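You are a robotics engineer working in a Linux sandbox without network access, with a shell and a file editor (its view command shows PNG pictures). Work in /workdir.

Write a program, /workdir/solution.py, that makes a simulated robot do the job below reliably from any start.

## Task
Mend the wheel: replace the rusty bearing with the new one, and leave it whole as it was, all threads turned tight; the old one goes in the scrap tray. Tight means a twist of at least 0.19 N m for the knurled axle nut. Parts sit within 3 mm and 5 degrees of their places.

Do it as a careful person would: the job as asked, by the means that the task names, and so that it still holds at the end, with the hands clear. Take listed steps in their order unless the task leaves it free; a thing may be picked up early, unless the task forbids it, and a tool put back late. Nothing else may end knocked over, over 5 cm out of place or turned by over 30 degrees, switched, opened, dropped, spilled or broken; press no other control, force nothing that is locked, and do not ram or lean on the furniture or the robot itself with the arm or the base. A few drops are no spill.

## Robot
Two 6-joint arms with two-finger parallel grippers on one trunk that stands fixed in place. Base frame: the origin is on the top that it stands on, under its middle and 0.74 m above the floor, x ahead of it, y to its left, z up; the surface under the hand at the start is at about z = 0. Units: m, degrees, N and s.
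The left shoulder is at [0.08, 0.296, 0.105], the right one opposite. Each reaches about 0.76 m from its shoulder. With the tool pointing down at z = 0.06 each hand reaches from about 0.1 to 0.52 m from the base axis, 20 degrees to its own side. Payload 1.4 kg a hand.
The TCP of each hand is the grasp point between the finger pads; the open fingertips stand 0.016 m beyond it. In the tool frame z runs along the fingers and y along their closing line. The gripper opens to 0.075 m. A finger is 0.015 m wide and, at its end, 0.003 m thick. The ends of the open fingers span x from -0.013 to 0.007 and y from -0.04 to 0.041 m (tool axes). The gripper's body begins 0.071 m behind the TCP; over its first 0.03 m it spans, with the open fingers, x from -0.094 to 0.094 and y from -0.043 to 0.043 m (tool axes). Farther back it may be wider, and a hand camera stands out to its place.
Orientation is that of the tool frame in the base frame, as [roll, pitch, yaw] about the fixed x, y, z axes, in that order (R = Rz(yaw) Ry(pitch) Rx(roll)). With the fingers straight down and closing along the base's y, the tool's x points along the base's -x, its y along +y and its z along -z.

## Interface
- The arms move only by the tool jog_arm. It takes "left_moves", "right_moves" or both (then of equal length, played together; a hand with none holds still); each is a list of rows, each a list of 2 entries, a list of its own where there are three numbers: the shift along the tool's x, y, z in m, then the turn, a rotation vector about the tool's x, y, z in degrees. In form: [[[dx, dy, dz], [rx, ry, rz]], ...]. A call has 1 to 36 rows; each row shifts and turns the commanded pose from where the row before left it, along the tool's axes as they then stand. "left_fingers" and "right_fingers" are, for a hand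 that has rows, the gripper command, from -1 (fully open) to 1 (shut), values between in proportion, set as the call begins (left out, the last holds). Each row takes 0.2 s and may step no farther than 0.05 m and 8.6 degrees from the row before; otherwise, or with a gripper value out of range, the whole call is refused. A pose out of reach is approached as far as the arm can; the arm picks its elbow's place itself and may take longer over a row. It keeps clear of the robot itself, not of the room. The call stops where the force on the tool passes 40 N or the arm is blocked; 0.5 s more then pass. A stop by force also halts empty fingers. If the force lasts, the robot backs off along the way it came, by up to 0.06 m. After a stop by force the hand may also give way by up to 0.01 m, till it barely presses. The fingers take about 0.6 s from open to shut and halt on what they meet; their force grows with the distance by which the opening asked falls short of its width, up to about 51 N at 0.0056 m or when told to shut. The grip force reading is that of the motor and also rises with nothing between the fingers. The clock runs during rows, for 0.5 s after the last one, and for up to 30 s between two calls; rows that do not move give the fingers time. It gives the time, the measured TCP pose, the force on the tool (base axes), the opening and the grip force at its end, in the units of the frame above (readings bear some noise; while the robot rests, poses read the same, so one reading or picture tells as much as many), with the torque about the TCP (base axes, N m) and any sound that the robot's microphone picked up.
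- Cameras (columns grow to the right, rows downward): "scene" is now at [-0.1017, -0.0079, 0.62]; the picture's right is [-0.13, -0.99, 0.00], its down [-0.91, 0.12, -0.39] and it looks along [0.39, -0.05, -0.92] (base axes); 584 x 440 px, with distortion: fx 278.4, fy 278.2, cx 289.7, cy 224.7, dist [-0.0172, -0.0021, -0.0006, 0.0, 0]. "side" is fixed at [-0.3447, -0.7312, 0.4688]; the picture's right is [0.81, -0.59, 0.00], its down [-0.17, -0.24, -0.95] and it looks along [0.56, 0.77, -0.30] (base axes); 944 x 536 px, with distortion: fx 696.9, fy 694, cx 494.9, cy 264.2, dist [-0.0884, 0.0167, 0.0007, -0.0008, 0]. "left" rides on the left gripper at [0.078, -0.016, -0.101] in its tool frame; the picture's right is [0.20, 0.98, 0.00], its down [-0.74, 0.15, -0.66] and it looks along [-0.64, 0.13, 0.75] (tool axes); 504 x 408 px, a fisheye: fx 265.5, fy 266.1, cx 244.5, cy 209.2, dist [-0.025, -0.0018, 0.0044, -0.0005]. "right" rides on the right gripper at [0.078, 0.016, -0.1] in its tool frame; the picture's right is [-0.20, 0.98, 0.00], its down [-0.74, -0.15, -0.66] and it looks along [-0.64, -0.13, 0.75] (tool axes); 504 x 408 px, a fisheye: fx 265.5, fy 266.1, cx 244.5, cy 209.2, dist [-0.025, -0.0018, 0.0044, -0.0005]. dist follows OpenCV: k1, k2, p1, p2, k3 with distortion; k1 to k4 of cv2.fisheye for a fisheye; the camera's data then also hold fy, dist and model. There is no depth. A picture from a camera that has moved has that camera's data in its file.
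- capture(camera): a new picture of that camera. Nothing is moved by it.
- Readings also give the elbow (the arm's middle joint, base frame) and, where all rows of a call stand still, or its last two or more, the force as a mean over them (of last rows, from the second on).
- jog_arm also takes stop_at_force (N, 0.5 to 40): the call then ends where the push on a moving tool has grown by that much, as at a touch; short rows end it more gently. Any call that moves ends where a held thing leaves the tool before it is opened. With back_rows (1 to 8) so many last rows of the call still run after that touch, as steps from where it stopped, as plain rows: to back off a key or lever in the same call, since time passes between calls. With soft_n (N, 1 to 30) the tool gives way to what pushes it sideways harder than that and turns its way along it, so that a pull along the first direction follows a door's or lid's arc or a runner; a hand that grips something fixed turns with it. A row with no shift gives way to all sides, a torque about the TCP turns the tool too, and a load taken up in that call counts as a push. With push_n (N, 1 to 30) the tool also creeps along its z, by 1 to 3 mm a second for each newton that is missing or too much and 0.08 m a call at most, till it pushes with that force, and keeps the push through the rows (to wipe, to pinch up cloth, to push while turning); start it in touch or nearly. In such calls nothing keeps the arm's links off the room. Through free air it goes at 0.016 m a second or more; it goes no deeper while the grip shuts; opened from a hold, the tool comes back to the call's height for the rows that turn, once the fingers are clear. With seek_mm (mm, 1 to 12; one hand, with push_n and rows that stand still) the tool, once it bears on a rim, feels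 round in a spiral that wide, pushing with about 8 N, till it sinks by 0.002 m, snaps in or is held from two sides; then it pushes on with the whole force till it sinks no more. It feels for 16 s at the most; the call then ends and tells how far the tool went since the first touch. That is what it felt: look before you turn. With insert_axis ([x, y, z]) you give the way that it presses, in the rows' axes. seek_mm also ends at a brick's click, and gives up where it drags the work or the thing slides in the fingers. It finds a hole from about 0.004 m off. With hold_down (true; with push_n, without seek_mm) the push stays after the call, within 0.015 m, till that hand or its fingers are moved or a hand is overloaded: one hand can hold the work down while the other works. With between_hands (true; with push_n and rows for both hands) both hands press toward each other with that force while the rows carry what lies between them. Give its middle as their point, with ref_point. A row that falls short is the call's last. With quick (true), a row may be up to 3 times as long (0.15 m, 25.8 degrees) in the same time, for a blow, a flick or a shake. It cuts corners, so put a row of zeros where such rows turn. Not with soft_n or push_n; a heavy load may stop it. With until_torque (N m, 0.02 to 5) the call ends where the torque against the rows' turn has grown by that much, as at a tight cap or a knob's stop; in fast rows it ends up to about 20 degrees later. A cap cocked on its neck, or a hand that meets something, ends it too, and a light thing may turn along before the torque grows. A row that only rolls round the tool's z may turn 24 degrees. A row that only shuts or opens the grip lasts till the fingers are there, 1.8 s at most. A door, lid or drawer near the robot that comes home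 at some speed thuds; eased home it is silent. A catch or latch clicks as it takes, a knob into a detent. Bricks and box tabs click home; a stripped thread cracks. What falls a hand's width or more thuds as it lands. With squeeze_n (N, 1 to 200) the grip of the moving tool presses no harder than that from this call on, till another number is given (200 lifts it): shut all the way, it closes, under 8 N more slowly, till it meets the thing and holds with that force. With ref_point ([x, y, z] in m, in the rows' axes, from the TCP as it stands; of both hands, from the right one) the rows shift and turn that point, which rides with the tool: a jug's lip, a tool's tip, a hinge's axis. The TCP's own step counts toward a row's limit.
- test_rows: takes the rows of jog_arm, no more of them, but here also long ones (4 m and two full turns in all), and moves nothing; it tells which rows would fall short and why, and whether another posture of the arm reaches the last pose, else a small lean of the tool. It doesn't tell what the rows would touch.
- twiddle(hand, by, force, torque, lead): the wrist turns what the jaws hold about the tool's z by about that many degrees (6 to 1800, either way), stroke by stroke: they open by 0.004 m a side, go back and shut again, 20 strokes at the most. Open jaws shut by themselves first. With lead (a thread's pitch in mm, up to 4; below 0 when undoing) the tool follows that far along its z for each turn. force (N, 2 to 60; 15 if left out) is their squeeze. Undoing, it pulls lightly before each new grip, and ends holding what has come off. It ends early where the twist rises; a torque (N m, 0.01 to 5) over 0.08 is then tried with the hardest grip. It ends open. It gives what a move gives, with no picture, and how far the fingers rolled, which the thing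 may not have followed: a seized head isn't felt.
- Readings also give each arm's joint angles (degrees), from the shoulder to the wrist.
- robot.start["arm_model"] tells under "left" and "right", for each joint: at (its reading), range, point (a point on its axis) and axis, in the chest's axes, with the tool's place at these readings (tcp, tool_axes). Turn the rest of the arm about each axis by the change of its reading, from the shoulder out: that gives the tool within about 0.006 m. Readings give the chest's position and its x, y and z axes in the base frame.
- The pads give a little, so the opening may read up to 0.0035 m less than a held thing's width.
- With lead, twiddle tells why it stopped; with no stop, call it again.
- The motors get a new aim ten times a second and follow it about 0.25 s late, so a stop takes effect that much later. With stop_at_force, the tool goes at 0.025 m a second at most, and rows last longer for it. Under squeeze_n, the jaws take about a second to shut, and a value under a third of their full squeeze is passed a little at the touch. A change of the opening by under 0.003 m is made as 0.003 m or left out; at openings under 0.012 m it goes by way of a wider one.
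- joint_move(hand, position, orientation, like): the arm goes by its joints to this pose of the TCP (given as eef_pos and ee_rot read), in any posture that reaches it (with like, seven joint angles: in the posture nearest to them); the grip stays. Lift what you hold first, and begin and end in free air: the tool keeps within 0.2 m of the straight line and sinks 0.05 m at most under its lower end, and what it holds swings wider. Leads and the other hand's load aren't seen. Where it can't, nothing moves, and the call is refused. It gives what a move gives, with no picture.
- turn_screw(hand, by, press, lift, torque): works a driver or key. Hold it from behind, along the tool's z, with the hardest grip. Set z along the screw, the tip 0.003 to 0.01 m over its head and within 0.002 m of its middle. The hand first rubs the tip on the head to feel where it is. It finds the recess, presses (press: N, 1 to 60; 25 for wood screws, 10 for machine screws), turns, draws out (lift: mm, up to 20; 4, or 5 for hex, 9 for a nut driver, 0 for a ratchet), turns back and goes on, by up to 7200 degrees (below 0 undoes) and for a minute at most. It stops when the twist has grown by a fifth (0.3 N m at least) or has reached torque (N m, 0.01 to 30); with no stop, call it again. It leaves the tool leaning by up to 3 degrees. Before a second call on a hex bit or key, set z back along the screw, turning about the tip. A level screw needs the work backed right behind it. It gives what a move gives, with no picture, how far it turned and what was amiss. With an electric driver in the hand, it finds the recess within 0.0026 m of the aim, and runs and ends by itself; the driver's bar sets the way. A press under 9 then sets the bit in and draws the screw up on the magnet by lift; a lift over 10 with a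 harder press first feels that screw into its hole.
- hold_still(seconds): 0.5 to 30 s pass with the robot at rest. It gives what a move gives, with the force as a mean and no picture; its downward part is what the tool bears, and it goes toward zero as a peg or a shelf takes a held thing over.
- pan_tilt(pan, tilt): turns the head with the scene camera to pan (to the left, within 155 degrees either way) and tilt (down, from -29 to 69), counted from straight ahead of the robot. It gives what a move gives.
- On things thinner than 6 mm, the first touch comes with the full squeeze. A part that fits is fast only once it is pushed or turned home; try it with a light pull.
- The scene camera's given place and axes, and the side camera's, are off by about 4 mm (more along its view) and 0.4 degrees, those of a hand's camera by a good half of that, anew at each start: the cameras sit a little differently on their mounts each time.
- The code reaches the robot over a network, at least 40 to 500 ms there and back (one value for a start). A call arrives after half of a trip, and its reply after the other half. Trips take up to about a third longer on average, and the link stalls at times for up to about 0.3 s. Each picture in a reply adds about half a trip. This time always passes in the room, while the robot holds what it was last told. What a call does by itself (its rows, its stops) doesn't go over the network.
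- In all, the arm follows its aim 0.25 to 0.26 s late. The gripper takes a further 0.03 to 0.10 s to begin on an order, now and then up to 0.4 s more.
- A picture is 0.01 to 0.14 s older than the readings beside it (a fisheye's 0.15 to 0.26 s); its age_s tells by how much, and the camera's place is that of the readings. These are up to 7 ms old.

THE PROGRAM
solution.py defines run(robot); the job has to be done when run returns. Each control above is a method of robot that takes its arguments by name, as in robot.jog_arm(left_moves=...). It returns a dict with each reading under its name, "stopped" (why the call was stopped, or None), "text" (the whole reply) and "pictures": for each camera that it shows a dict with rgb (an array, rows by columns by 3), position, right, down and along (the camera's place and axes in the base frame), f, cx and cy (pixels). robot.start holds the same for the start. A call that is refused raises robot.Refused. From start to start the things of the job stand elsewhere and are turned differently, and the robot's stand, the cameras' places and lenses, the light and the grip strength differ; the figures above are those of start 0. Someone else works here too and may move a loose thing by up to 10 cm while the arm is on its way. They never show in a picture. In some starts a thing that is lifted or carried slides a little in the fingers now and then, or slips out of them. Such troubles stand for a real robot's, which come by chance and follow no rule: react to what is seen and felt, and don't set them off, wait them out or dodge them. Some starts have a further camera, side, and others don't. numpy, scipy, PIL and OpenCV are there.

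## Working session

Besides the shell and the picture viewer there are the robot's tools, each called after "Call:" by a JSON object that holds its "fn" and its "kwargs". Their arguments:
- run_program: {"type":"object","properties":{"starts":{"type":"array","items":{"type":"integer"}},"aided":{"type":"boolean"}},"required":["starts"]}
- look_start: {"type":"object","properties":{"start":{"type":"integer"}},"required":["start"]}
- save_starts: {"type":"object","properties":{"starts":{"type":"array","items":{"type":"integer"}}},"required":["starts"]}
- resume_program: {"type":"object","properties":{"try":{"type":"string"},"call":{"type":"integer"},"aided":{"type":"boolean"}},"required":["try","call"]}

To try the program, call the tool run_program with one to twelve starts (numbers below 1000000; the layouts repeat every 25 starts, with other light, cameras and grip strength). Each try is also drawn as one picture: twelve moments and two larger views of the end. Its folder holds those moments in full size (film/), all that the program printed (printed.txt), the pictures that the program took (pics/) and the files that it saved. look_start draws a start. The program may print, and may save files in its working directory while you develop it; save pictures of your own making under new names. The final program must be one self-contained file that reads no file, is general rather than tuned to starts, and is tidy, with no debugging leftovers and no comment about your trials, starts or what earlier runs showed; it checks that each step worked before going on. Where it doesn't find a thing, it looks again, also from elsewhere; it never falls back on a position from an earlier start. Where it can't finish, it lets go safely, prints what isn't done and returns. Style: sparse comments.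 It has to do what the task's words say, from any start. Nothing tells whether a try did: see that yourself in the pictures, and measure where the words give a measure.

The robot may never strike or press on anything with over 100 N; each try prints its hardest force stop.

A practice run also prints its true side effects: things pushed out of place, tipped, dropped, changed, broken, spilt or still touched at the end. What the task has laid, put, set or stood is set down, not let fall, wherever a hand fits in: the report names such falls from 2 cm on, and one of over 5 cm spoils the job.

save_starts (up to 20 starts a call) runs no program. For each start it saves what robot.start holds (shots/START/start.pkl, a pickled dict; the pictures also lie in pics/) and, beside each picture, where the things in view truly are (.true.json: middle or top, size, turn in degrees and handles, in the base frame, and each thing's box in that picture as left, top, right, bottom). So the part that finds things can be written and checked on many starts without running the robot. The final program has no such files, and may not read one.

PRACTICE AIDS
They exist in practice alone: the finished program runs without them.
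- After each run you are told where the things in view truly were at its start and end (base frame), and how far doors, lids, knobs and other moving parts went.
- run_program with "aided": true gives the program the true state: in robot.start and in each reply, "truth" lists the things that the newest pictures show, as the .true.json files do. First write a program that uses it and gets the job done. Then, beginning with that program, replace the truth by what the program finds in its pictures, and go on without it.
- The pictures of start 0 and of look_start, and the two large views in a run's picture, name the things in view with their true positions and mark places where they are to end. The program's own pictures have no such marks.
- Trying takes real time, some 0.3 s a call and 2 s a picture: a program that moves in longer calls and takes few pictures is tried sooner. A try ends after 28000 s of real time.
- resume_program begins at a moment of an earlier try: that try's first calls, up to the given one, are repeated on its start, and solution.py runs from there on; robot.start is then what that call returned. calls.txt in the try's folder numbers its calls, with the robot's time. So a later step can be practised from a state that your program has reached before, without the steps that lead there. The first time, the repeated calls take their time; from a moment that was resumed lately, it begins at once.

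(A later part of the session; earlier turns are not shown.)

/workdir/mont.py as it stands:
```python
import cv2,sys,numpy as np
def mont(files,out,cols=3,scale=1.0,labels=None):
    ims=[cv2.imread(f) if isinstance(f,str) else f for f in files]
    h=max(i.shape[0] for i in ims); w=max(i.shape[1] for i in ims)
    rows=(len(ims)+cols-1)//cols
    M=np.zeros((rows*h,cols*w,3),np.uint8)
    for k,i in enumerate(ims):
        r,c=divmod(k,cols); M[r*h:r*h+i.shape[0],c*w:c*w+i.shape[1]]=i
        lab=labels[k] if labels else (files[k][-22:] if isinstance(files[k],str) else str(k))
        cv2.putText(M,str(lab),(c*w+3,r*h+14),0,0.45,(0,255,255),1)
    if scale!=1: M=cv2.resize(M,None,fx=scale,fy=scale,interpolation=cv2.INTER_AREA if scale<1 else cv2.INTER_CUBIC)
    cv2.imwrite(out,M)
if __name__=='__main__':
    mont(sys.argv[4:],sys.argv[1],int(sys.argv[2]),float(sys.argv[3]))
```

```bash
cd /workdir; sed -n 451,910p src/e_job.py
```

```text
    # Taking and putting

    def at_axle(self, arm, hold, z, turn=0.0):
        return stand(hold, self.axle + z * UP, rotv(np.radians(turn) * UP) @ self.posture[arm.name])

    def over_axle(self, arm, **options):
        arm.work_at('axle')
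        tips = max([AXLE.height] + [self.place[part][2] + part.shape.height for part in self.stack]) + 0.02
        hold, z = (arm.hold, CLEAR) if arm.part else (pinch(COLLAR, self.tilt[arm.name]), tips)
        self.travel(arm, self.at_axle(arm, hold, z), **options)

    def close_on(self, arm, part):
        """Shuts the fingers on the part; a wrong width shows that they missed it."""
        arm.fingers(0)
        log('  grip', part.name, 'gap %.1f' % (arm.gap * 1000), arm.reply[arm.name + '_grasp_force'], true_place(arm, part))  #DEV
        if arm.gap < 0.008 or (abs(arm.gap - part.width) > 0.004 and part not in self.fallen):
            arm.fingers(part.opening)
            return False
        self.examined, self.tried = [], []
        hold = self.body(part).within(*arm.pose)
        axis = unit(hold.axis * [1, 0, 1])
        arm.part, arm.width, arm.unsure = part, arm.gap, part in self.fallen
        arm.hold = part.body(hold.at(part.grip) * [1, 0, 1] - part.grip * axis, axis)
        return True

    def check_hold(self, arm):
        """Looks whether the part has shifted in the fingers."""
        seen = arm.held
        quality = track(arm.look(), seen, reaches=(12, 6, 3, 2, 2), loose=0.004, lean=4)
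        log_fit('hold', quality, seen.within(*arm.pose), arm.hold)  #DEV
        if quality > FOUND:
            sure = 1 / (1 + np.degrees(np.sqrt(seen.spread[3, 3] + seen.spread[4, 4])) ** 2 / 4)
            seen = seen.within(*arm.pose)
            turned = np.degrees(norm(seen.axis - arm.hold.axis))
            axis = unit((arm.hold.axis + (1 if turned > 6 else sure) * (seen.axis - arm.hold.axis)) * [1, 0, 1])
            arm.hold = arm.part.body(seen.centre - seen.middle * axis, axis)

    def take_off(self, arm, part):
        hold = pinch(part, self.tilt[arm.name])
        self.over_axle(arm, opening=WIDEST)
        if not self.sight_axle(arm) or not self.sight_on_axle(arm, part, (self.place[part][2], THREAD_TOP, 0.112)):
            return self.search(arm, part, self.axle)
        z = self.place[part][2]
        arm.move(self.at_axle(arm, hold, z + 0.022), step=0.012, free=0.4)
        self.sight_axle(arm)
        for higher in (0, 0.003, -0.003):
            arm.settle(self.at_axle(arm, hold, z + higher), 0.003, step=0.006, opening=part.opening)
            if self.close_on(arm, part):
                break
        else:
            raise Trouble(f'the fingers missed the {part.name}')
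        if part is NUT:
            self.unscrew(arm)
        arm.load = part.weight
        self.forget(part)
        arm.move(self.at_axle(arm, arm.hold, CLEAR), step=0.008)
        if arm.held.foot[2] < AXLE.height + 0.003:
            raise Trouble(f'the {part.name} is stuck on the axle')

    def pick_up(self, arm, part):
        arm.work_at('table')
        was = self.place[part]
        self.go(arm, arm.gate(arm.heading(was)), opening=WIDEST)
        hold, R, opening, room, path = self.approach(arm, part)
        arm.drive(path, free=0.4)
        if not self.sight_loose(arm, part, was):
            return self.search(arm, part, was)
        moved, was = norm(self.place[part] - was), self.place[part]
        if moved > np.clip(room - 0.01, 0.008, 0.025) or (moved > 0.002 and not self.may_dip(arm, [arm.q], hold, was, R)):
            return
        arm.move(stand(hold, was + 0.028 * UP, R), free=0.4)
        if not self.sight_loose(arm, part, was) or norm(self.place[part] - was) > 0.012:
            return arm.move(stand(hold, was + HOVER * UP, R))
        off = arm.settle(stand(hold, self.place[part], R), 0.003, step=0.007, opening=opening)
        drags = abs(hold.foot[1]) > part.shape.radius
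        self.tried.append((drags, R[:, 1]))
        if drags and off < BLOCKED + 0.006:
            arm.fingers(0.015)
            self.place[part] = dragged(hold, self.place[part], R)
            log('  dragged', true_place(arm, part), arm.reply[arm.name + '_contact_force'])  #DEV
        elif off < BLOCKED and self.close_on(arm, part):
            arm.load = part.weight
            self.forget(part)
        arm.move(stand(hold, was + HOVER * UP, R), step=0.008)
        if part in self.fallen:
            self.search(arm, part, was)

    def take(self, arm, part, regrip):
        """A fallen part, and with regrip one that sits askew in the fingers, is set down and taken anew."""
        for _ in range(10):
            (self.take_off if part in self.stack else self.pick_up)(arm, part)
            if arm.part:
                self.check_hold(arm)
                if not (regrip and (arm.unsure or self.askew(arm, arm.hold))):
                    return
                self.park(arm, part)
        raise Trouble(f'the {part.name} could not be picked up')

    def set_down(self, arm, hold, foot, R, opening):
        arm.move(stand(hold, foot + 0.014 * UP, R), step=0.012, free=0.4)
        for depth in (0.004, 0.009, 0.014, 0.019, 0.024):
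            pose = stand(hold, foot - depth * UP, R)
            arm.move(pose, step=0.004)
            if arm.pose[0][2] - pose[0][2] > 0.004:
                break
        log('  set down', arm.held.foot * 1000, 'depth', depth, true_place(arm, arm.part))  #DEV
        self.place[arm.part] = arm.held.centre * LEVEL + foot[2] * UP
        arm.let_go(opening)
        arm.rise(0.11)

    def park(self, arm, part, owner=None):
        """Sets the part down as upright as the hand can; one that is upside down first comes to stand on edge."""
        arm.work_at('table')
        hold = propped(part, arm.hold, np.clip(tilt_of(arm.hold), *TILTS))
        for yaw in (0, -80, 80):
            foot = self.parking_spot(arm, hold, owner or arm, yaw)
            if foot is not None:
                break
        else:
            raise Trouble(f'there is no room to set the {part.name} down')
        R = tool(arm.heading(foot) + yaw, tilt_of(hold))
        self.travel(arm, stand(hold, foot + 0.06 * UP, R))
        self.check_hold(arm)
        hold = propped(part, arm.hold, np.clip(tilt_of(arm.hold), *TILTS))
        upright = hold.axis @ arm.hold.axis > 0.9 and not arm.unsure
        self.set_down(arm, hold, foot, R, min(part.opening - part.width + arm.width, WIDEST))
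        if not (self.sight_loose(arm, part, self.place[part]) if upright else self.examine(arm, part, foot)):
            self.search(arm, part, foot)

    def scrap(self, arm, part):
        """The hand comes down steeply between the tray's walls, so the bearing touches down on its edge."""
        arm.work_at('table')
        hold, opening = propped(part, arm.hold, -8), part.width + 0.014
        for _ in range(4):
            foot = self.tray[0] + TRAY_FLOOR * UP
            R = self.best_posture(arm, hold, foot, opening, 0.1)
            self.travel(arm, stand(hold, foot + 0.1 * UP, R))
            if not self.see_tray(arm.look(), foot, 0.25):
                self.rest(arm)
                self.see_tray(self.overview(-20), foot, 0.5)
            elif norm((self.tray[0] - foot)[:2]) < 0.025:
                break
        else:
            raise Trouble('the scrap tray was not found')
        foot = self.tray[0] + TRAY_FLOOR * UP
        self.set_down(arm, hold, foot, R, opening)
        self.see_tray(arm.look(), foot, 0.25)
        if not self.sight_loose(arm, part, foot):
            self.search(arm, part, foot)

    def stir(self, arm, z, radius):
        """Moves the held part round in a small circle while it bears down."""
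        p, R = self.at_axle(arm, arm.hold, z)
        ways = [toward(a) * min(1, a / 90, (540 - a) / 90) for a in range(30, 541, 30)]
        arm.follow([(p + radius * way, rotv(0.02 * np.cross(UP, way)) @ R) for way in ways])

    def feed(self, arm, end, short=0.0):
        """Lowers the held part along the axle, feeling round where it catches; it may stay that far short of the end."""
        z = arm.held.foot[2]
        while z > end:
            z = max(end, z - (0.011 if z > 0.1 or z < end + 0.02 else 0.02))
            arm.move(self.at_axle(arm, arm.hold, z), step=0.005)
            log('  feed %.0f' % (z * 1000), (arm.held.foot - self.axle) * 1000, true_place(arm, arm.part))  #DEV
            for radius in (0.002, 0.004, 0.006):
                if arm.held.foot[2] > z + 0.0045:
                    self.stir(arm, max(z, arm.held.foot[2] - 0.006), radius)
                    arm.move(self.at_axle(arm, arm.hold, z), step=0.005)
                    log('  stirred', radius, (arm.held.foot - self.axle) * 1000, true_place(arm, arm.part))  #DEV
            if arm.held.foot[2] > max(z + 0.0045, end + short):
                raise Trouble(f'the {arm.part.name} catches on the axle')

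    def put_on(self, arm, part):
        self.over_axle(arm)
        self.check_hold(arm)
        arm.move(self.at_axle(arm, arm.hold, AXLE.height + 0.011), step=0.005, free=0.4)
        if WHEEL in self.stack:
            self.sight_axle(arm)
        arm.settle(self.at_axle(arm, arm.hold, AXLE.height + 0.005), 0.0015, step=0.004, free=0.4)
        arm.heard = ''
        if part is NUT:
            self.screw_on(arm)
        elif part is CAP:
            self.feed(arm, part.seat + 0.001)
            self.press_home(arm)
        else:
            self.feed(arm, part.seat, short=0.008)
            self.stir(arm, part.seat - 0.004, 0.002)
        arm.let_go(part.opening)
        self.stack.append(part)
        self.place[part] = self.axle + part.seat * UP
        hold = pinch(part, self.tilt[arm.name])
        if part is NUT:
            self.swing(arm, hold, 0, part.seat)
        arm.move(self.at_axle(arm, hold, part.seat + 0.03), step=0.01, opening=WIDEST)
        found = self.sight_on_axle(arm, part, (part.seat, part.seat + 0.008))
        arm.move(self.at_axle(arm, pinch(COLLAR, self.tilt[arm.name]), 0.17), step=0.012)
        if not found:
            self.search(arm, part, self.axle)

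    def press_home(self, arm):
        for force in (12, 18, 24, 30):
            if 'snap' in arm.heard or 'click' in arm.heard:
                return
            arm.move(self.at_axle(arm, arm.hold, CAP.seat), push=force)
            log('  press', force, arm.heard, true_place(arm, CAP))  #DEV
        arm.move(self.at_axle(arm, arm.hold, CAP.seat))
        if self.lifts(arm, 0.005):
            raise Trouble('the cap does not snap on')

    # The nut

    def turn_of(self, arm):
        return np.degrees(logr(arm.pose[1] @ self.posture[arm.name].T)[2])

    def swing(self, arm, hold, turn, z, pitch=0.0, **options):
        """Turns the hand about the axle to the angle turn, along a thread that starts at the height z."""
        start = self.turn_of(arm)
        turns = (turn - start) * eased(abs(turn - start), 15 if options.get('quick') else 7.5)
        return arm.follow([self.at_axle(arm, hold, z + pitch * a / 360, start + a) for a in turns], **options)

    def lifts(self, arm, height=0.008):
        """Whether the held part follows a light pull."""
        p, R = arm.pose
        arm.move((p + height * UP, R), step=0.004)
        log('  pull %.1f' % ((arm.pose[0][2] - p[2]) * 1000), 'twist %.2f' % arm.twist, true_place(arm, arm.part))  #DEV
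        return arm.pose[0][2] - p[2] > 0.0025

    def regrip(self, arm, turn):
        hold = pinch(NUT, self.tilt[arm.name])
        arm.let_go(0.062)
        self.swing(arm, hold, turn, self.place[NUT][2], quick=True, free=0.25)
        if not self.close_on(arm, NUT):
            raise Trouble('the fingers missed the nut')

    def turn_nut(self, arm, turn, **options):
        start = self.turn_of(arm)
        finished = self.swing(arm, arm.hold, turn, self.place[NUT][2], PITCH, **options)
        z = self.place[NUT][2] + PITCH * (self.turn_of(arm) - start) / 360
        self.place[NUT] = self.axle + np.clip(z, NUT.seat, THREAD_TOP) * UP
        log('  turned %.0f' % (self.turn_of(arm) - start), 'twist %.2f' % arm.twist, (arm.held.foot - self.axle) * 1000)  #DEV
        return finished

    def unscrew(self, arm):
        for _ in range(int(10 * 180 / self.stroke)):
            if self.lifts(arm):
                return self.swing(arm, arm.hold, 0, THREAD_TOP + 0.008)
            self.regrip(arm, -self.stroke)
            self.turn_nut(arm, self.stroke)
        arm.let_go(NUT.opening)
        raise Trouble('the nut does not come off')

    def screw_on(self, arm):
        hover, bearing_down = THREAD_TOP + 0.007, THREAD_TOP - 0.004
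        self.feed(arm, hover)
        for attempt in range(4):
            self.swing(arm, arm.hold, self.stroke, hover)
            arm.move(self.at_axle(arm, arm.hold, bearing_down, self.stroke), step=0.004)
            log('  on thread', (arm.held.foot - self.axle) * 1000, true_place(arm, NUT))  #DEV
            self.swing(arm, arm.hold, -self.stroke, bearing_down - 0.002 * attempt, PITCH, until_torque=0.25)
            if not self.lifts(arm):
                break
            self.swing(arm, arm.hold, 0, hover)
            self.check_hold(arm)
            self.sight_axle(arm)
        else:
            raise Trouble('the nut does not take the thread')
        self.stack.append(NUT)
        self.place[NUT] = self.axle + (THREAD_TOP - PITCH / 2) * UP
        enough, alarm = FIRM, 0.25
        for _ in range(int(14 * 180 / self.stroke)):
            self.regrip(arm, self.stroke)
            if not self.turn_nut(arm, -self.stroke, until_torque=alarm) or arm.twist > 0.28:
                twist = self.tighten(arm)
                if twist > enough:
                    return self.stack.remove(NUT)
                if twist > 0.28:
                    enough = max(enough - 0.06, TIGHT + WRIST_FRICTION)
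                else:
                    alarm = min(alarm + 0.05, 0.4)
        arm.let_go(NUT.opening)
        raise Trouble('the nut does not get tight')

    def tighten(self, arm):
        """Turns on by small steps until the nut stands firm; returns the greatest twist felt."""
        self.regrip(arm, 15)
        turn, most = self.turn_of(arm), 0.0
        for _ in range(22):
            turn = min(turn, self.turn_of(arm)) - 1.6
            arm.move(self.at_axle(arm, arm.hold, self.place[NUT][2], turn))
            log('  tighten %.1f twist %.2f' % (self.turn_of(arm), arm.twist), true_place(arm, NUT) if arm.twist > 0.5 else '')  #DEV
            most = max(most, arm.twist)
            if most > FIRM:
                break
        return most

    # The steps

    def prepare(self):
        views = {}
        for arm in (self.left, self.right):
            views[arm] = [arm.hand_view(self.robot.start['pictures'][arm.name])] if arm.gap > 0.074 else []
            arm.anchor()
            p, R = arm.pose
            arm.move((p + 0.04 * unit(arm.base - p * LEVEL) + 0.02 * UP, R), opening=WIDEST)
            self.go(arm, arm.perch(0))
            views[arm].append(arm.glance())
        self.rest(self.left)
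        self.survey()
        self.choose_postures()
        for arm in (self.right, self.left):
            self.travel(arm, self.highest(arm, 0.195))
            arm.check_camera(views[arm] + [arm.glance()])
            seen = self.sight_axle(arm, wide=True)
            self.travel(arm, self.highest(arm, 0.175))
            if not self.sight_axle(arm, wide=not seen):
                raise Trouble(f'the {arm.name} hand camera does not see the wheel')
            self.rest(arm)
        self.map_table(self.left, self.left.look())
        self.choose_postures()

    def highest(self, arm, z):
        hold = pinch(COLLAR, self.tilt[arm.name])
        poses = [self.at_axle(arm, hold, z - 0.004 * i) for i in range(6)]
        return next((pose for pose in poses if arm.slack(pose) > 2), poses[-1])

    def choose_postures(self):
        """The left hand leans out just enough to lift the wheel off. The right one leans so that the axle
        passes between its body and its camera when it reaches down to the lower bearing."""
        arm, heading = self.left, self.left.heading(self.axle)
        tilts = [t for t in range(13, 37, 2) if arm.slack(stand(pinch(WHEEL, t), self.axle + CLEAR * UP, tool(heading, t))) > 4]
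        if not tilts:
            raise Trouble('the wheel is out of reach')
        self.tilt = {'left': tilts[0], 'right': -25}
        self.posture['left'] = tool(heading, tilts[0])
        hold = pinch(NUT, tilts[0])
        self.stroke = next((a for a in range(95, 30, -5)
                            if arm.slack(*(self.at_axle(arm, hold, THREAD_TOP + 0.01, s * (a + 8)) for s in (-1, 1))) > 3), 30)
        self.posture['right'] = self.best_posture(self.right, pinch(RUSTY, -25), self.place[RUSTY], WIDEST, 0.145,
                                                  [AXLE, STAND, *self.stack], range(-130, -99, 5))
        log('postures', self.tilt, self.stroke)  #DEV

    def done(self, part, put):
        """A part that has fallen beside the wheel may stay there until the wheel is out of the way."""
        place = self.place.get(part)
        if put == self.park and WHEEL in self.stack and part not in self.stack:
            return place is None or place[2] < 0.05
        if place is None or (part in self.stack) != (put == self.put_on):
            return False
        if put == self.put_on:
            return place[2] <= part.seat
        if put == self.scrap:
            return self.in_tray(place)
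        return self.from_axle(place) > 0.2 and part not in self.fallen

    def shift(self, owner, part, put):
        """Takes the part from wherever it is and puts it, again and again until that is seen to have worked.
        What is beyond the owner's hand, the other hand brings over."""
        arm, near, beyond = owner, (self.axle + owner.base) / 2, 0
        by_hand = put == self.scrap or (put == self.put_on and part in (NUT, CAP))
        for _ in range(10):
            try:
                arm.anchor()
                if not arm.part:
                    if part not in self.place:
                        self.search(arm, part, near)
                    if self.done(part, put) and not by_hand and arm is owner:
                        return
                    near = self.place[part]
                    self.take(arm, part, put == self.put_on and arm is owner)
                if arm is not owner:
                    self.park(arm, part, owner)
                    self.rest(arm)
                    arm = owner
                    continue
                put(arm, part)
                if self.done(part, put):
                    return
            except (Trouble, self.robot.Refused) as trouble:
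                print(f'{part.name}: {trouble}')
                if isinstance(trouble, Slipped):
                    near = arm.held.foot
                    arm.let_go(WIDEST)
                    self.forget(part)
                self.back_off(arm)
                if isinstance(trouble, Beyond):
                    self.rest(arm)
                    if put == self.scrap and self.done(part, put):
                        return
                    arm, beyond = self.left if arm is self.right else self.right, beyond + 1
                    self.forget(part)
                    if put == self.park and self.done(part, put):
                        return
                    if beyond == 2 and put == self.put_on and WHEEL in self.stack:
                        self.uncover(part)
                    elif beyond == 4:
                        break
        raise Trouble(f'the {part.name} could not be put in its place')

    def uncover(self, part):
        """Takes the wheel off again to get at a part that may lie under it."""
        fitted = self.stack[self.stack.index(WHEEL):]
        for other in fitted[::-1] + [part]:
            self.shift(self.left, other, self.park)
        for other in fitted:
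            self.shift(self.left, other, self.put_on)

    def back_off(self, arm):
        if arm.part in self.stack:
            arm.let_go(arm.part.opening)
        if not self.manages(arm.rise, 0.21 if arm.part is WHEEL else 0.19, step=0.008):
            self.manages(self.rest, arm)

    def manages(self, action, *arguments, **options):
        try:
            action(*arguments, **options)
        except (Trouble, self.robot.Refused) as trouble:
            print(trouble)
            return False
        return True

    def steps(self):
        left, right, parts = self.left, self.right, [CAP, NUT, COLLAR, OUTER, WHEEL]
        steps = [('finding the parts', self.prepare)]
        steps += [(f'taking off the {part.name}', self.shift, left, part, self.park) for part in parts]
        steps += [(f'laying the {part.name} ready', self.shift, left, part, self.park) for part in parts[:-1]]
        steps += [('making room', self.rest, left),
                  ('scrapping the rusty bearing', self.shift, right, RUSTY, self.scrap),
                  ('fitting the new bearing', self.shift, right, SPARE, self.put_on),
                  ('making room', self.rest, right)]
        steps += [(f'fitting the {part.name}', self.shift, left, part, self.put_on) for part in parts[::-1]]
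        return steps + [('clearing the hands', self.rest, left)]

    def give_up(self):
        for arm in (self.left, self.right):
            if arm.part:
                self.manages(self.scrap if arm.part is RUSTY else self.park, arm, arm.part)
            if arm.part:
                p, R = arm.pose
                self.manages(arm.move, (p - arm.held.foot[2] * UP, R), step=0.005, stop_at_force=15)
                self.manages(arm.let_go, WIDEST)
                self.back_off(arm)
            self.manages(self.rest, arm)


def run(robot):
    job = Job(robot)
    steps, undone = job.steps(), []
    for i, (name, action, *arguments) in enumerate(steps):
        if skip_step(job, i, name): continue  #DEV
        if not job.manages(action, *arguments):
            undone.append(name)
            job.give_up()
            if RUSTY not in arguments or RUSTY in job.stack:
                undone += [step[0] for step in steps[i + 1:]]
                break
    print(f'Not done: {", ".join(undone)}.' if undone else 'The wheel is mended.')
```

```bash
cd /workdir; cat sm.sh; cat runs/075_start228/printed.txt | tail -30; echo ------; cat runs/075_start242/printed.txt | tail -30
```

```text
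r=$1; shift
for s in "$@"; do echo "== $s"; grep -v "  try\|route\|  fit \|camera\|postures\|  tray\|survey\|settle\|  lie\|turned\|pull\|feed\|tighten\|approach\|set down\|gap change\|=== step [06789] \|=== step 1[03]" runs/${r}_start$s/log.txt | cut -c1-${W:-130} | head -${N:-60}; done
 cap down
cap: there is no room to set the cap down
cap: there is no room to set the cap down
cap: there is no room to set the cap down
cap: there is no room to set the cap down
cap: there is no room to set the cap down
cap: there is no room to set the cap down
the cap could not be put in its place
Not done: laying the cap ready, laying the nut ready, laying the collar ready, laying the outer bear
------
cap: test drop
nut: test drop
collar: test drop
outer bearing: test drop
cap: the left hand camera does not find the cap
cap: the right hand camera does not find the cap
cap: the left hand cannot get to the cap
cap: the right hand camera does not find the cap
the cap could not be put in its place
Not done: laying the cap ready, laying the nut ready, laying the collar ready, laying the outer bear
```

```bash
cd /workdir; grep -v "^route\|try tilt\|settle\|   lie" runs/075_start242/log.txt | cut -c1-170 | sed -n 1,140p
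```

```text
   0 === step 0 finding the parts call 0 real 0
   3 route left [265.3 300.  209. ] vias 0 room 92
   8 route right [ 265.3 -300.   209. ] vias 0 room 94
  10 route left [162.7 477.8 209. ] vias 0 room 122
  15   tray 0.64 [ 270. -336.    0.] 84
  15 survey [166. -56.   0.] (array([ 0.3, -0.3,  0. ]), 84) (array([ 0.4, -0.1,  0. ]), 6) [-0.  -0.1  0. ]
  15 postures {'left': 17, 'right': -25} 70
  15 route right [167.1 -58.2 213.9] vias 0 room 47
  22 right camera [ 7.6  2.4 -8.4] res 0.46
  22   fit axle q=0.97 [-6.6 11.6  0.7] [ 1.2 -0.9] pic 5
  22 route right [167.1 -58.2 193.9] vias 0 room 35
  24   fit axle q=0.99 [-0.7 -0.4 -0.2] [ 0.  -0.2] pic 6
  24 route right [ 258.7 -311.8  211.8] vias 0 room 32
  30 route left [164.6 -51.4 213. ] vias 0 room 44
  36 left camera [-1.1  0.8  0.1] res 0.24
  36   fit axle q=0.80 [-12.   -7.    2.2] [0.1 2.9] pic 8
  36 route left [164.6 -51.4 193. ] vias 0 room 34
  39   fit axle q=0.77 [-0.7  0.3  1.1] [-0.2  0.9] pic 9
  39 route left [155.  481.5 213. ] vias 0 room 23
  45 postures {'left': 15, 'right': -25} 80
  45 === step 1 taking off the cap call 33 real 48
  46 route left [164.7 -51.7 191.1] vias 0 room 24
  53   fit axle q=0.77 [-0.1  0.5 -1. ] [-0.1  0.3] pic 11
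  53   fit base q=1.00 [0.  0.  0.2] [-0.   0.2] pic 12
  53   on axle cap q=1.00 [  0.    0.  134.2] seat 135.0 lean 0.4
  55   fit axle q=0.68 [ 0.7 -0.2  0.6] [ 0.1 -0.1] pic 13
  59   grip cap gap 28.6 57.6 TRUE [165 -50 135] t0 y-90
  61   !! heard: pop gap 28.6
  61   fit hold q=1.00 [-0.7  0.3 -0.1] [ 0.5 -0.7] pic 15
  61 route left [279.7 379.7  79.3] vias 0 room 11
  66 DROP cap from [330.1 130.1 121.4] to [(array([270., 112.,   9.]), 180)] axle -0.06 pic 16
cap: test drop
  72 route left [305.1 145.8 167.4] vias 0 room 46
  74   sweep [330.1 130.1   0. ] True
  74   promise 0.83
  74   examine [270.1 116.7   6.9] TRUE [270 112   0] t180 y-134
  74 route left [263.4 131.8 100.3] vias 0 room 48
  78    look -25 ['0.93', '0.75'] pic 19
  78 route left [254.3 121.3 100.3] vias 0 room 55
  82    look 25 ['0.94', '0.76'] pic 20
  82   found [269.5 112.8   1.1] [ 0.  0. -1.]
  82 === step 2 taking off the nut call 64 real 104
  85 route left [164.7 -51.7 181.1] vias 0 room 7
  85 route left [164.7 -51.7 181.1] vias 1 room 27
  89   fit axle q=0.75 [-0.5 -0.3 -0.5] [0.  0.5] pic 21
  89   fit base q=1.00 [-0.7  1.3  0.3] [-0.2  0.5] pic 22
  89   on axle nut q=0.98 [  0.7  -1.5 118.2] seat 119.0 lean 0.3
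  91   fit axle q=0.69 [-0.8  0.4  1.7] [ 0.2 -0.4] pic 23
  95   grip nut gap 38.2 57.4 TRUE [165 -50 119] t0 y-90
  97   pull -0.2 twist -0.02 TRUE [165 -50 119] t0 y-90
 102   grip nut gap 38.9 58.7 TRUE [165 -50 119] t0 y-90
 108   turned 159 twist -0.14 [  2.3   1.1 119.9]
 110   pull 0.5 twist -0.08 TRUE [165 -50 119] t0 y71
 118   grip nut gap 38.1 58.1 TRUE [165 -50 119] t0 y71
 124   turned 159 twist -0.05 [  2.3   1.1 120.7]
 125   pull 0.5 twist -0.05 TRUE [165 -50 120] t0 y-130
 132   grip nut gap 38.9 57.4 TRUE [165 -50 120] t0 y-130
 138   turned 160 twist -0.09 [  2.3   1.2 121.3]
 140   pull 0.5 twist -0.07 TRUE [165 -50 121] t0 y30
 147   grip nut gap 38.9 57.9 TRUE [165 -50 121] t0 y30
 153   turned 160 twist -0.14 [  2.4   1.4 122.1]
 155   pull 0.5 twist -0.04 TRUE [165 -50 121] t0 y-169
 162   grip nut gap 38.2 57.6 TRUE [165 -50 121] t0 y-169
 168   turned 159 twist -0.12 [  2.6   1.  122.4]
 169   pull 0.5 twist -0.06 TRUE [165 -50 122] t0 y-9
 176   grip nut gap 38.9 58.0 TRUE [165 -50 122] t0 y-9
 182   turned 160 twist -0.08 [  2.2   1.2 123. ]
 184   pull 0.5 twist -0.05 TRUE [165 -50 123] t0 y151
 191   grip nut gap 38.9 57.7 TRUE [165 -50 123] t0 y151
 197   turned 160 twist -0.05 [  2.4   0.9 123.7]
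 199   pull 0.5 twist -0.08 TRUE [165 -50 123] t0 y-48
 206   grip nut gap 38.2 57.7 TRUE [165 -50 123] t0 y-49
 212   turned 159 twist -0.13 [  2.6   1.1 124.4]
 214   pull 0.4 twist -0.01 TRUE [165 -50 124] t0 y111
 221   grip nut gap 39.0 57.9 TRUE [165 -50 124] t0 y111
 227   turned 160 twist -0.02 [  2.2   1.2 125. ]
 229   pull 0.4 twist -0.03 TRUE [165 -50 125] t0 y-89
 236   grip nut gap 38.9 58.0 TRUE [165 -50 125] t0 y-89
 242   turned 159 twist -0.10 [  2.4   1.  126.2]
 244   pull 0.4 twist -0.09 TRUE [165 -50 125] t0 y72
 251   grip nut gap 38.2 57.8 TRUE [165 -50 125] t0 y72
 257   turned 160 twist -0.09 [  2.6   1.1 126.5]
 259   pull 0.4 twist -0.02 TRUE [165 -50 126] t0 y-129
 266   grip nut gap 38.9 58.3 TRUE [165 -50 126] t0 y-129
 271   turned 159 twist -0.10 [  2.3   1.1 127.3]
 273   pull 0.4 twist -0.10 TRUE [165 -50 127] t0 y31
 280   grip nut gap 38.9 58.2 TRUE [165 -50 127] t0 y31
 286   turned 159 twist -0.11 [  2.6   1.2 128.1]
 288   pull 0.5 twist -0.08 TRUE [165 -50 127] t0 y-168
 295   grip nut gap 38.2 57.6 TRUE [165 -50 127] t0 y-168
 301   turned 160 twist -0.07 [  2.4   1.3 128.3]
 302   pull 5.0 twist -0.03 TRUE [164 -50 133] t1 y-8
 308   fit hold q=0.52 [1.4 0.1 1.5] [-1.1  0. ] pic 54
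 308 route left [282.2 380.8  81.2] vias 0 room 11
 313   !! heard: thud gap 75.0
 314 DROP nut from [342.5 192.1 110.7] to [(array([341., 184.,   8.]), 0)] axle -0.06 pic 55
nut: test drop
 319 route left [314.9 202.6 167.4] vias 0 room 50
 321   sweep [342.5 192.1   0. ] True
 321   promise 0.93
 321   examine [341.3 192.6   7.4] TRUE [341 184   0] t0 y-37
 321 route left [306.5 228.4  93.8] vias 0 room 53
 325    look -25 ['0.82', '0.81'] pic 58
 325 route left [291.5 189.   93.8] vias 0 room 50
 330    look 25 [] pic 59
 330 route left [358.2 212.1 103.8] vias 0 room 21
 334    look 70 [] pic 60
 334 route left [342.1 242.4  93.8] vias 0 room 39
 341    look -70 [] pic 61
 341 route left [237.8 231.7 167.4] vias 0 room 55
 347   sweep [265.4 221.2   0. ] True
 347   promise 0.94
 347   examine [241.2 182.3  10.1] TRUE [241 179   0] t0 y-35
 347 route left [232.  197.  108.4] vias 0 room 54
 351    look -25 ['0.90', '0.87'] pic 64
 351 route left [224.  184.7 108.4] vias 0 room 39
 356    look 25 ['0.85', '0.61'] pic 65
 356   fit nut q=0.91 [0.  0.4 1.4] [ 0.2 -0.1] pic 66
 356   found [240.8 181.8   0. ] None
 356 === step 3 taking off the collar call 227 real 507
 358 route left [164.7 -51.7 181.1] vias 0 room 17
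 358 route left [164.7 -51.7 181.1] vias 1 room 27
 362   fit axle q=0.63 [ 0.4 -0.6 -1.8] [ 0.2 -0.3] pic 67
 362   fit base q=1.00 [-0.6  1.4  0.3] [-0.2  0.6] pic 68
 362   on axle collar q=0.86 [  0.7  -1.3 108.1] seat 108.0 lean 0.8
 365   fit axle q=0.62 [0.1 0.4 1.7] [ 0.2 -0.5] pic 69
 368   grip collar gap 29.8 58.6 TRUE [165 -50 111] t2 y-90
 371   fit hold q=0.81 [-0.8  0.4 -3.2] [-0.1  1.4] pic 71
 371 route left [282.9 380.7  78.3] vias 0 room 17
 377 DROP collar from [330.4 305.4  87.9] to [(array([339., 297.,   5.]), 0)] axle -0.06 pic 72
collar: test drop
 383 route left [300.9 304.8 167.4] vias 0 room 108
 384   sweep [330.4 305.4   0. ] True
 384   promise 0.71
 384   examine [324.6 308.1  13.6] TRUE [339 297   0] t0 y-13
 384 route left [309.3 314.7 107.9] vias 0 room 70
 388    look -25 ['0.77', '0.73'] pic 75
 388 route left [309.8 300.6 107.9] vias 0 room 70
 393    look 25 ['0.72', '0.71'] pic 76
 393   fit collar q=0.80 [ 1.3 -1.8  1.3] [1.3 0.8] pic 77
```

```bash
cd /workdir; grep -v " route \|try tilt\|settle\|   lie\|turned\|pull" runs/075_start242/log.txt | cut -c1-150 | sed -n '/=== step 6/,$p' | head -120
```

```text
 475 === step 6 laying the cap ready call 313 real 670
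 479   approach [269.5 112.8   1.1] [-1.5  2.8 -1.7  2.   0.2 -0.3]
 479   chose tilt -25 yaw -70 aside 0 room 24 passing 50 grade 11
 486   fit cap fallen 0 q=0.58 [-2.9 -6.  -3.7] [-0.3 -1.4] pic 97
 488   fit cap fallen 0 q=0.67 [-1.3 -0.  -2.1] [-1.2 -1. ] pic 98
 493   grip cap gap 28.6 58.1 TRUE [271 111   0] t180 y-134
 496   fit hold q=0.94 [-1.2  1.2  1.3] [-2.5  1.9] pic 100
 506   fit hold q=0.81 [ 1.1 -0.7 -0.1] [-1.8  1.7] pic 101
 510   set down [152.4 641.4  19.9] depth 0.004 TRUE [174 633   7] t110 y26
 515   examine [153.2 647.7   0. ] TRUE [184 657   0] t180 y64
 518    look -25 ['0.95', '0.95'] pic 104
 523    look 25 ['0.89', '0.75'] pic 105
 523   found [163.9 677.   -6.5] [-0.   0.1 -1. ]
 529   approach [163.9 677.   -6.5] [-1.5  2.8 -1.7  2.   0.2 -0.3]
 529   chose tilt -35 yaw 90 aside 0 room 148 passing 48 grade 11
 535   fit cap fallen 0 q=0.09 [-0.1  3.7 -0.3] [ 0.  -0.2] pic 106
 539   sweep [163.9 677.   -0. ] True
 539   promise 0.92
 539   examine [165.3 677.2  -0.3] TRUE [184 657   0] t180 y64
 543    look -25 ['1.00', '0.76'] pic 109
 547    look 25 ['0.90', '0.71'] pic 110
 547   found [164.9 675.9  -6.3] [-0.  0. -1.]
 551   approach [164.9 675.9  -6.3] [-1.5  2.8 -1.7  2.   0.2 -0.3]
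 551   chose tilt -35 yaw 90 aside 0 room 147 passing 48 grade 11
 557   fit cap fallen 0 q=0.10 [-2.7  4.8 -0.4] [ 0.1 -0.2] pic 111
 562   sweep [164.9 675.9  -0. ] True
 565   sweep [277.9 727.7   0. ] True
 569   sweep [159.9 496.    0. ] True
 575   sweep [  3.1 512.5   0. ] True
 579   sweep [-64.2 763.6   0. ] True
 584   sweep [265.4 378.8   0. ] True
 589   sweep [508.1 472.    0. ] True
 592   sweep [265.4 221.2   0. ] True
 598   sweep [159.9 104.    0. ] True
 601   sweep [ 3.1 87.5  0. ] True
 606   sweep [508.1 128.    0. ] True
 610   sweep [166. -56.   0.] True
 614   sweep [ 277.9 -127.7    0. ] True
 618   sweep [ -64.2 -163.6    0. ] True
 618   promise 0.48
 618   examine [321.7 486.5  13.7] TRUE [184 657   0] t180 y64
 624    look -25 [] pic 127
 630    look 25 ['0.43', '0.42'] pic 128
cap: the left hand camera does not find the cap
 640   sweep [163.9 677.   -0. ] False
 644   sweep [277.9 127.7   0. ] True
 647   sweep [-64.2 163.6   0. ] True
 650   sweep [166. -56.   0.] True
 652   sweep [ 159.9 -104.     0. ] True
 656   sweep [  3.1 -87.5   0. ] True
 660   sweep [ 508.1 -128.     0. ] True
 664   sweep [ 265.4 -221.2    0. ] True
 667   sweep [ 265.4 -378.8    0. ] True
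 670   sweep [ 159.9 -496.     0. ] True
 674   sweep [ 508.1 -472.     0. ] True
 679   sweep [   3.1 -512.5    0. ] True
 679   sweep [ 277.9 -727.7    0. ] False
 679   sweep [ -64.2 -763.6    0. ] False
cap: the right hand camera does not find the cap
 688   sweep [163.9 677.   -0. ] True
 688   promise 0.91
 688   examine [164.1 677.4   0.1] TRUE [184 657   0] t180 y64
 691    look -25 ['0.95', '0.77'] pic 142
 695    look 25 ['0.94', '0.73'] pic 143
 695   found [163.3 676.2  -7.3] [ 0.  0. -1.]
 699   approach [163.3 676.2  -7.3] [-1.5  2.8 -1.7  2.   0.2 -0.3]
cap: the left hand cannot get to the cap
 703   sweep [163.3 676.2  -0. ] False
 707   sweep [277.9 127.7   0. ] True
 710   sweep [-64.2 163.6   0. ] True
 714   sweep [166. -56.   0.] True
 716   sweep [ 159.9 -104.     0. ] True
 719   sweep [  3.1 -87.5   0. ] True
 724   sweep [ 508.1 -128.     0. ] True
 728   sweep [ 265.4 -221.2    0. ] True
 731   sweep [ 265.4 -378.8    0. ] True
 734   sweep [ 159.9 -496.     0. ] True
 738   sweep [ 508.1 -472.     0. ] True
 743   sweep [   3.1 -512.5    0. ] True
 743   sweep [ 277.9 -727.7    0. ] False
 743   sweep [ -64.2 -763.6    0. ] False
cap: the right hand camera does not find the cap
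the cap could not be put in its place
Not done: laying the cap ready, laying the nut ready, laying the collar ready, laying the outer bearing ready, making room, scrapping the rusty bearin
```

```bash
cd /workdir; grep -v " route \|try tilt\|settle\|   lie\|turned\|pull\|  fit " runs/075_start228/log.txt | cut -c1-150 | sed -n '/=== step 6/,$p' | head -60; grep -a "survey\|DROP" runs/075_start228/log.txt
```

```text
 586 === step 6 laying the cap ready call 320 real 793
 591   approach [258.8 290.3  -4.5] [ 1.8 -0.9  0.4 -1.2  0.5 -0.1]
 591   chose tilt -35 yaw -130 aside 0 room 12 passing 33 grade 11
 604   sweep [258.8 290.3  -0. ] True
 604   promise 0.91
 604   examine [251.8 282.7   3.7] TRUE [247 288   0] t180 y-146
 610    look -25 ['0.94', '0.94'] pic 105
 616    look 25 ['0.96', '0.76'] pic 106
 616   found [252.4 283.6  -2.1] [ 0.  0. -1.]
 621   approach [252.4 283.6  -2.1] [ 1.8 -0.9  0.4 -1.2  0.5 -0.1]
 621   chose tilt -35 yaw -130 aside 0 room 17 passing 34 grade 11
 634   sweep [252.4 283.6  -0. ] True
 638   sweep [265.4 221.3   0. ] True
 643   sweep [265.4 378.9   0. ] True
 650   sweep [159.9 104.1   0. ] True
 658   sweep [159.9 496.1   0. ] True
 668   sweep [164.   2.   0.] True
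 673   sweep [508.1 128.1   0. ] True
 679   sweep [ 3.1 87.6  0. ] True
 688   sweep [508.1 472.1   0. ] True
 694   sweep [  3.1 512.6   0. ] True
 703   sweep [ 277.9 -127.6    0. ] True
 710   sweep [277.9 727.8   0. ] True
 718   sweep [ -64.2 -163.5    0. ] True
 730   sweep [-64.2 763.7   0. ] True
 730   promise 0.47
 730   examine [343.7 487.6  16. ] TRUE [247 288   0] t180 y-146
 735    look -25 [] pic 123
 742    look 25 ['0.44'] pic 124
cap: the left hand camera does not find the cap
 760   sweep [258.8 290.3  -0. ] True
 760   promise 1.00
 760   examine [230.8 302.3   8.4] TRUE [247 288   0] t180 y-146
 765    look -25 ['1.00', '1.00'] pic 127
 771    look 25 ['0.95', '0.95'] pic 128
 771   found [233.1 299.6   8.5] [ 0.  0. -1.]
 779   approach [233.1 299.6   8.5] [ 3.5 -0.4 -0.5 -3.1 -0.1 -3.8]
 779   chose tilt 45 yaw -20 aside 0 room 35 passing 25 grade 11
 798   grip cap gap 28.5 59.2 TRUE [249 288   0] t180 y-145
cap: there is no room to set the cap down
cap: there is no room to set the cap down
cap: there is no room to set the cap down
cap: there is no room to set the cap down
cap: there is no room to set the cap down
cap: there is no room to set the cap down
cap: there is no room to set the cap down
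cap: there is no room to set the cap down
cap: there is no room to set the cap down
the cap could not be put in its place
 895   set down [ 221.7 -120.3   28.3] depth 0.004 TRUE [ 211 -125   27] t101 y90
 900   examine [ 214.3 -116.     0. ] TRUE [ 203 -154    6] t90 y-89
 906    look -25 ['0.69', '0.69'] pic 136
 912    look 25 ['0.60', '0.57'] pic 137
 912   found [ 215.9 -148.2    3. ] [-1.  -0.1 -0. ]
Not done: laying the cap ready, laying the nut ready, laying the collar ready, laying the outer bearing ready, making room, scrapping the rusty bearin
  18 survey [164.   2.   0.] (array([ 0.3, -0.3,  0. ]), 90) (array([0.3, 0.1, 0. ]), 4) [ 0.1 -0.2  0. ]
  81 DROP cap from [293.7 287.5 139.2] to [(array([258., 291.,   9.]), 180)] axle 0.0 pic 16
 385 DROP nut from [293.9 306.7 123.3] to [(array([288., 249.,   8.]), 180)] axle 0.0 pic 57
 434 DROP collar from [248.4 104.8 189.6] to [(array([248., 112.,   5.]), 0)] axle 0.0 pic 68
 525 DROP outer bearing from [263.  183.6 186.2] to [(array([ 121., -193.,    8.]), 0), (array([259., 185.,   8.]), 0)] axle 0.0 pic 88
```

```bash
cd /workdir; cat t_pics.py; ls runs/075_start242/pics | sed -n 1,6p; ls runs/075_start242 ; grep -n "pic 10[34]\|pic 107" runs/075_start228/log.txt | head; sed -n '/=== step 6/,$p' runs/075_start228/log.txt | grep -v "try tilt\| route \|   lie" | head -24 | cut -c1-140
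```

```text
import sys,glob,os,cv2,numpy as np
from mont import mont
def pic(run,n):
    fs=sorted((f for f in glob.glob(f'/workdir/runs/{run}/pics/*.png') if not os.path.basename(f).startswith('000')),key=lambda f:int(os.path.basename(f).split('_')[0]))
    return fs[n-1]
if __name__=='__main__':
    ims=[];labs=[]
    for a in sys.argv[3:]:
        run,ns=a.split(':')
        for n in ns.split(','): ims.append(cv2.resize(cv2.imread(pic(run,int(n))),(504,408))); labs.append(run[-3:]+' '+n)
    mont(ims,'m.png',int(sys.argv[1]),float(sys.argv[2]),labs)
000_left.json
000_left.png
000_right.json
000_right.png
000_scene.json
000_scene.png
calls.txt
ck00.pkl
ck01.pkl
ck02.pkl
ck03.pkl
ck04.pkl
ck05.pkl
ck06.pkl
drives.pkl
film
film.png
log.txt
pics
printed.txt
solution.py
tracks.pkl
299: 629   fit cap fallen 0 q=0.26 [-0.9  2.3  1.7] [ 0.1 -0.2] pic 107
 586 === step 6 laying the cap ready call 320 real 793
 591   approach [258.8 290.3  -4.5] [ 1.8 -0.9  0.4 -1.2  0.5 -0.1]
 591   chose tilt -35 yaw -130 aside 0 room 12 passing 33 grade 11
 598   fit cap fallen 0 q=0.07 [-4.6  3.3 -0.5] [ 0.2 -0.2] pic 102
 604   sweep [258.8 290.3  -0. ] True
 604   promise 0.91
 604   examine [251.8 282.7   3.7] TRUE [247 288   0] t180 y-146
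 610    look -25 ['0.94', '0.94'] pic 105
 616    look 25 ['0.96', '0.76'] pic 106
 616   found [252.4 283.6  -2.1] [ 0.  0. -1.]
 621   approach [252.4 283.6  -2.1] [ 1.8 -0.9  0.4 -1.2  0.5 -0.1]
 621   chose tilt -35 yaw -130 aside 0 room 17 passing 34 grade 11
 629   fit cap fallen 0 q=0.26 [-0.9  2.3  1.7] [ 0.1 -0.2] pic 107
 634   sweep [252.4 283.6  -0. ] True
 638   sweep [265.4 221.3   0. ] True
 643   sweep [265.4 378.9   0. ] True
 650   sweep [159.9 104.1   0. ] True
 658   sweep [159.9 496.1   0. ] True
 668   sweep [164.   2.   0.] True
 673   sweep [508.1 128.1   0. ] True
 679   sweep [ 3.1 87.6  0. ] True
 688   sweep [508.1 472.1   0. ] True
 694   sweep [  3.1 512.6   0. ] True
 703   sweep [ 277.9 -127.6    0. ] True
```

```bash
cd /workdir; cat src/z_dev.py | cut -c1-220
```

```text
import pickle, time, base64
np.set_printoptions(precision=1, suppress=True, linewidth=220)
DEV = dict(calls=0, pics=0, clock=0.0, truth=[], t0=time.time(), resume=__RESUME__, model=__MODEL__, stop=__STOP__, only=__ONLY__, undo=__UNDO__, lost=__LOST__)
TRACKS, DRIVES = [], []
NAMES = {'rusty bearing': 'rusty', 'new bearing': 'bearing', 'outer bearing': 'bearing', 'wheel': 'sack truck wheel', 'collar': 'spacer', 'nut': 'knurled', 'cap': 'hub cap'}
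PARTS = {p.name: p for p in (RUSTY, SPARE, WHEEL, OUTER, COLLAR, NUT, CAP)}
SHAPES = {id(p.shape): p.name for p in PARTS.values()}
SHAPES.update({id(AXLE): 'axle', id(STAND): 'stand'})


def log(*a):
    print('%4.0f' % DEV['clock'], *a)


def log_fit(tag, q, seen, known):
    log('  fit', tag, 'q=%.2f' % q, (seen.centre - known.centre) * 1000, np.degrees((seen.axis - known.axis)[:2]), 'pic', DEV['pics'])


def note(arm, reply):
    extra = [l for l in reply['text'].split('\n') if not l.startswith(('left_', 'right_', 'chest', 'head', 'clock')) and 'allow a turn' not in l and 'stops so far' not in l and l.strip()]
    if extra: log('  !!', *extra, 'gap %.1f' % (arm.gap * 1000))
    if arm.part and abs(arm.gap - DEV.get('gap', 0)) > 0.0005 and DEV.get('part') is arm.part: log('  gap change %.1f -> %.1f' % (DEV['gap'] * 1000, arm.gap * 1000), reply[arm.name + '_grasp_force'])
    DEV['gap'], DEV['part'] = arm.gap, arm.part


def true_place(arm, part):
    if not DEV['truth']: return ''
    arm.robot.capture(camera=arm.name)
    T = [t for t in DEV['truth'] if t['name'].startswith(NAMES[part.name]) and 'centre' in t]
    if not T: return 'TRUE ?'
    t = min(T, key=lambda t: norm(np.array(t['centre']) - arm.pose[0]))
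    return 'TRUE %s t%s y%.0f' % (((np.array(t['centre']) - part.shape.height / 2 * UP) * 1000).round().astype(int), t['tilt'], t['yaw'])


def pack(b):
    return [(SHAPES[id(s)], z) for s, z in b.shapes], b.foot.copy(), b.axis.copy()


def trace(view, body, others, reaches, loose, lean):
    if TRACKS and TRACKS[-1]['pic'] == DEV['pics'] and lean in (20, 8): return TRACKS.pop()
    return dict(pic=DEV['pics'], eye=view.eye, R=view.R, hidden=np.packbits(view.hidden), gain=DEV.get('gain'), body=pack(body), others=[pack(o) for o in others], args=(reaches, loose, lean), truth=DEV['truth'])


class Spy:
    def __init__(self, robot):
        self.robot, self.Refused = robot, robot.Refused
        self.start = dict(robot.start)
        self.start.setdefault('arm_model', DEV['model'])
        if not DEV['resume'] and 'left' not in self.start.get('pictures', {}):
            self.start.update(robot.jog_arm(right_moves=[[[-0.015, 0, 0.015], [0, 0, 0]]] * 4, right_fingers=-1, left_moves=[[[-0.015, 0, 0.015], [0, 0, 0]]] * 4))
            self.start['pictures'] = {n: robot.capture(camera=n)['pictures'][n] for n in ('left', 'right')}

    def __getattr__(self, name):
        def call(**k):
            r = getattr(self.robot, name)(**k)
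            DEV['calls'] += 1; DEV['pics'] += len(r.get('pictures') or {}); DEV['clock'] = r.get('clock', DEV['clock'])
            if name == 'test_rows': DEV['rows'] = '%d rows ' % len([*k.values()][0]) + r['text'].split(' (')[-1][:75]
            if r.get('pictures') and 'truth' in r: DEV['truth'] = r['truth']
            if name == 'capture' and k['camera'] in ('left', 'right'): DEV['gain'] = getattr(DEV['job'], k['camera']).gain
            return r
        return call


def dump():
    import zlib
    pickle.dump(DRIVES, open('drives.pkl', 'wb'))
    open('tracks.pkl', 'wb').write(zlib.compress(pickle.dumps(TRACKS)))


_go = Job.go


def go(job, arm, goal, **options):
    if not (arm.part and DEV.get('armed')): return _go(job, arm, goal, **options)
    DEV['armed'], part = False, arm.part
    rng = np.random.default_rng(int(DEV['clock'] * 1000))
    path = job.route(arm, goal)
    n = int(rng.integers(2, len(path)))
    arm.drive(path[:n])
    arm.part = None; arm.fingers(0.075); arm.fingers(0.075); arm.part = part
    arm.robot.capture(camera='scene')
    T = [t for t in DEV['truth'] if t['name'].startswith(NAMES[part.name]) and 'centre' in t]
    log('DROP', part.name, 'from', arm.held.foot * 1000, 'to', [((np.array(t['centre']) * 1000).round(), t['tilt']) for t in T], 'axle', job.axle[1].round(2), 'pic', DEV['pics'])
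    raise Slipped('test drop')


Job.go = go


def skip_step(job, i, name):
    DEV['job'] = job
    keys = ('offset', 'spread', 'site', 'sites', 'friction', 'gain', 'camera_shift', 'aim', 'lead', 'learnt_at')
    if DEV['resume']:
        s = pickle.loads(base64.b64decode(DEV['resume']))
        if i < s['step']: return True
        DEV['resume'] = None; DEV['calls'] = s['calls']
        for arm in (job.left, job.right): arm.__dict__.update(s[arm.name])
        job.__dict__.update(s['job']); job.stack = [PARTS[n] for n in s['stack']]; job.place = {PARTS[n]: f for n, f in s['place'].items()}
        if DEV['lost']:
            name, *near = DEV['lost'].split(','); part = [p for n, p in PARTS.items() if n.startswith(name)][0]; job.forget(part)
            def search(arm, part, _):
                del job.search; job.search(arm, part, np.array([*map(float, near), 0]) / 1000)
            job.search = search
        for n, (centre, bare) in s['floor'].items(): job.floor[n] = centre + level_grid(0.35, 0.004), bare / 1000
    if DEV['only'] and i > 0:
        if i == 1:
            job.done = lambda *a: False
            job.put_on = lambda arm, part: (job.over_axle(arm), job.check_hold(arm), log('HOLDING', true_place(arm, part)), setattr(job, 'done', lambda *a: True))
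            job.shift(job.right, SPARE, job.put_on)
        return True
    DEV['armed'] = i in DEV['undo']
    if DEV['stop'] is not None and i >= DEV['stop']: return True
    s = dict(step=i, calls=DEV['calls'], stack=[p.name for p in job.stack], place={p.name: f for p, f in job.place.items()},
             job={k: v for k, v in job.__dict__.items() if k not in ('robot', 'left', 'right', 'stack', 'place', 'floor', 'fallen', 'search')},
             floor={n: (f[0].mean((0, 1)), np.uint8(np.minimum(f[1] * 1000, 255))) for n, f in job.floor.items()})
    for arm in (job.left, job.right): s[arm.name] = {k: arm.__dict__[k] for k in keys}
    pickle.dump(s, open('ck%02d.pkl' % i, 'wb')); dump()
    log('=== step', i, name, 'call', DEV['calls'], 'real %.0f' % (time.time() - DEV['t0']))
    return False


_run = run


def run(robot):
    import sys, io, traceback
    out, sys.stdout = sys.stdout, io.StringIO()
    try:
        _run(Spy(robot))
    except Exception:
        print(traceback.format_exc())
    finally:
        text, sys.stdout = sys.stdout.getvalue(), out
        dump(); open('log.txt', 'w').write(text)
        print('\n'.join(l[:100] for l in text.splitlines() if not l[:4].strip().isdigit())[-400:])
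```

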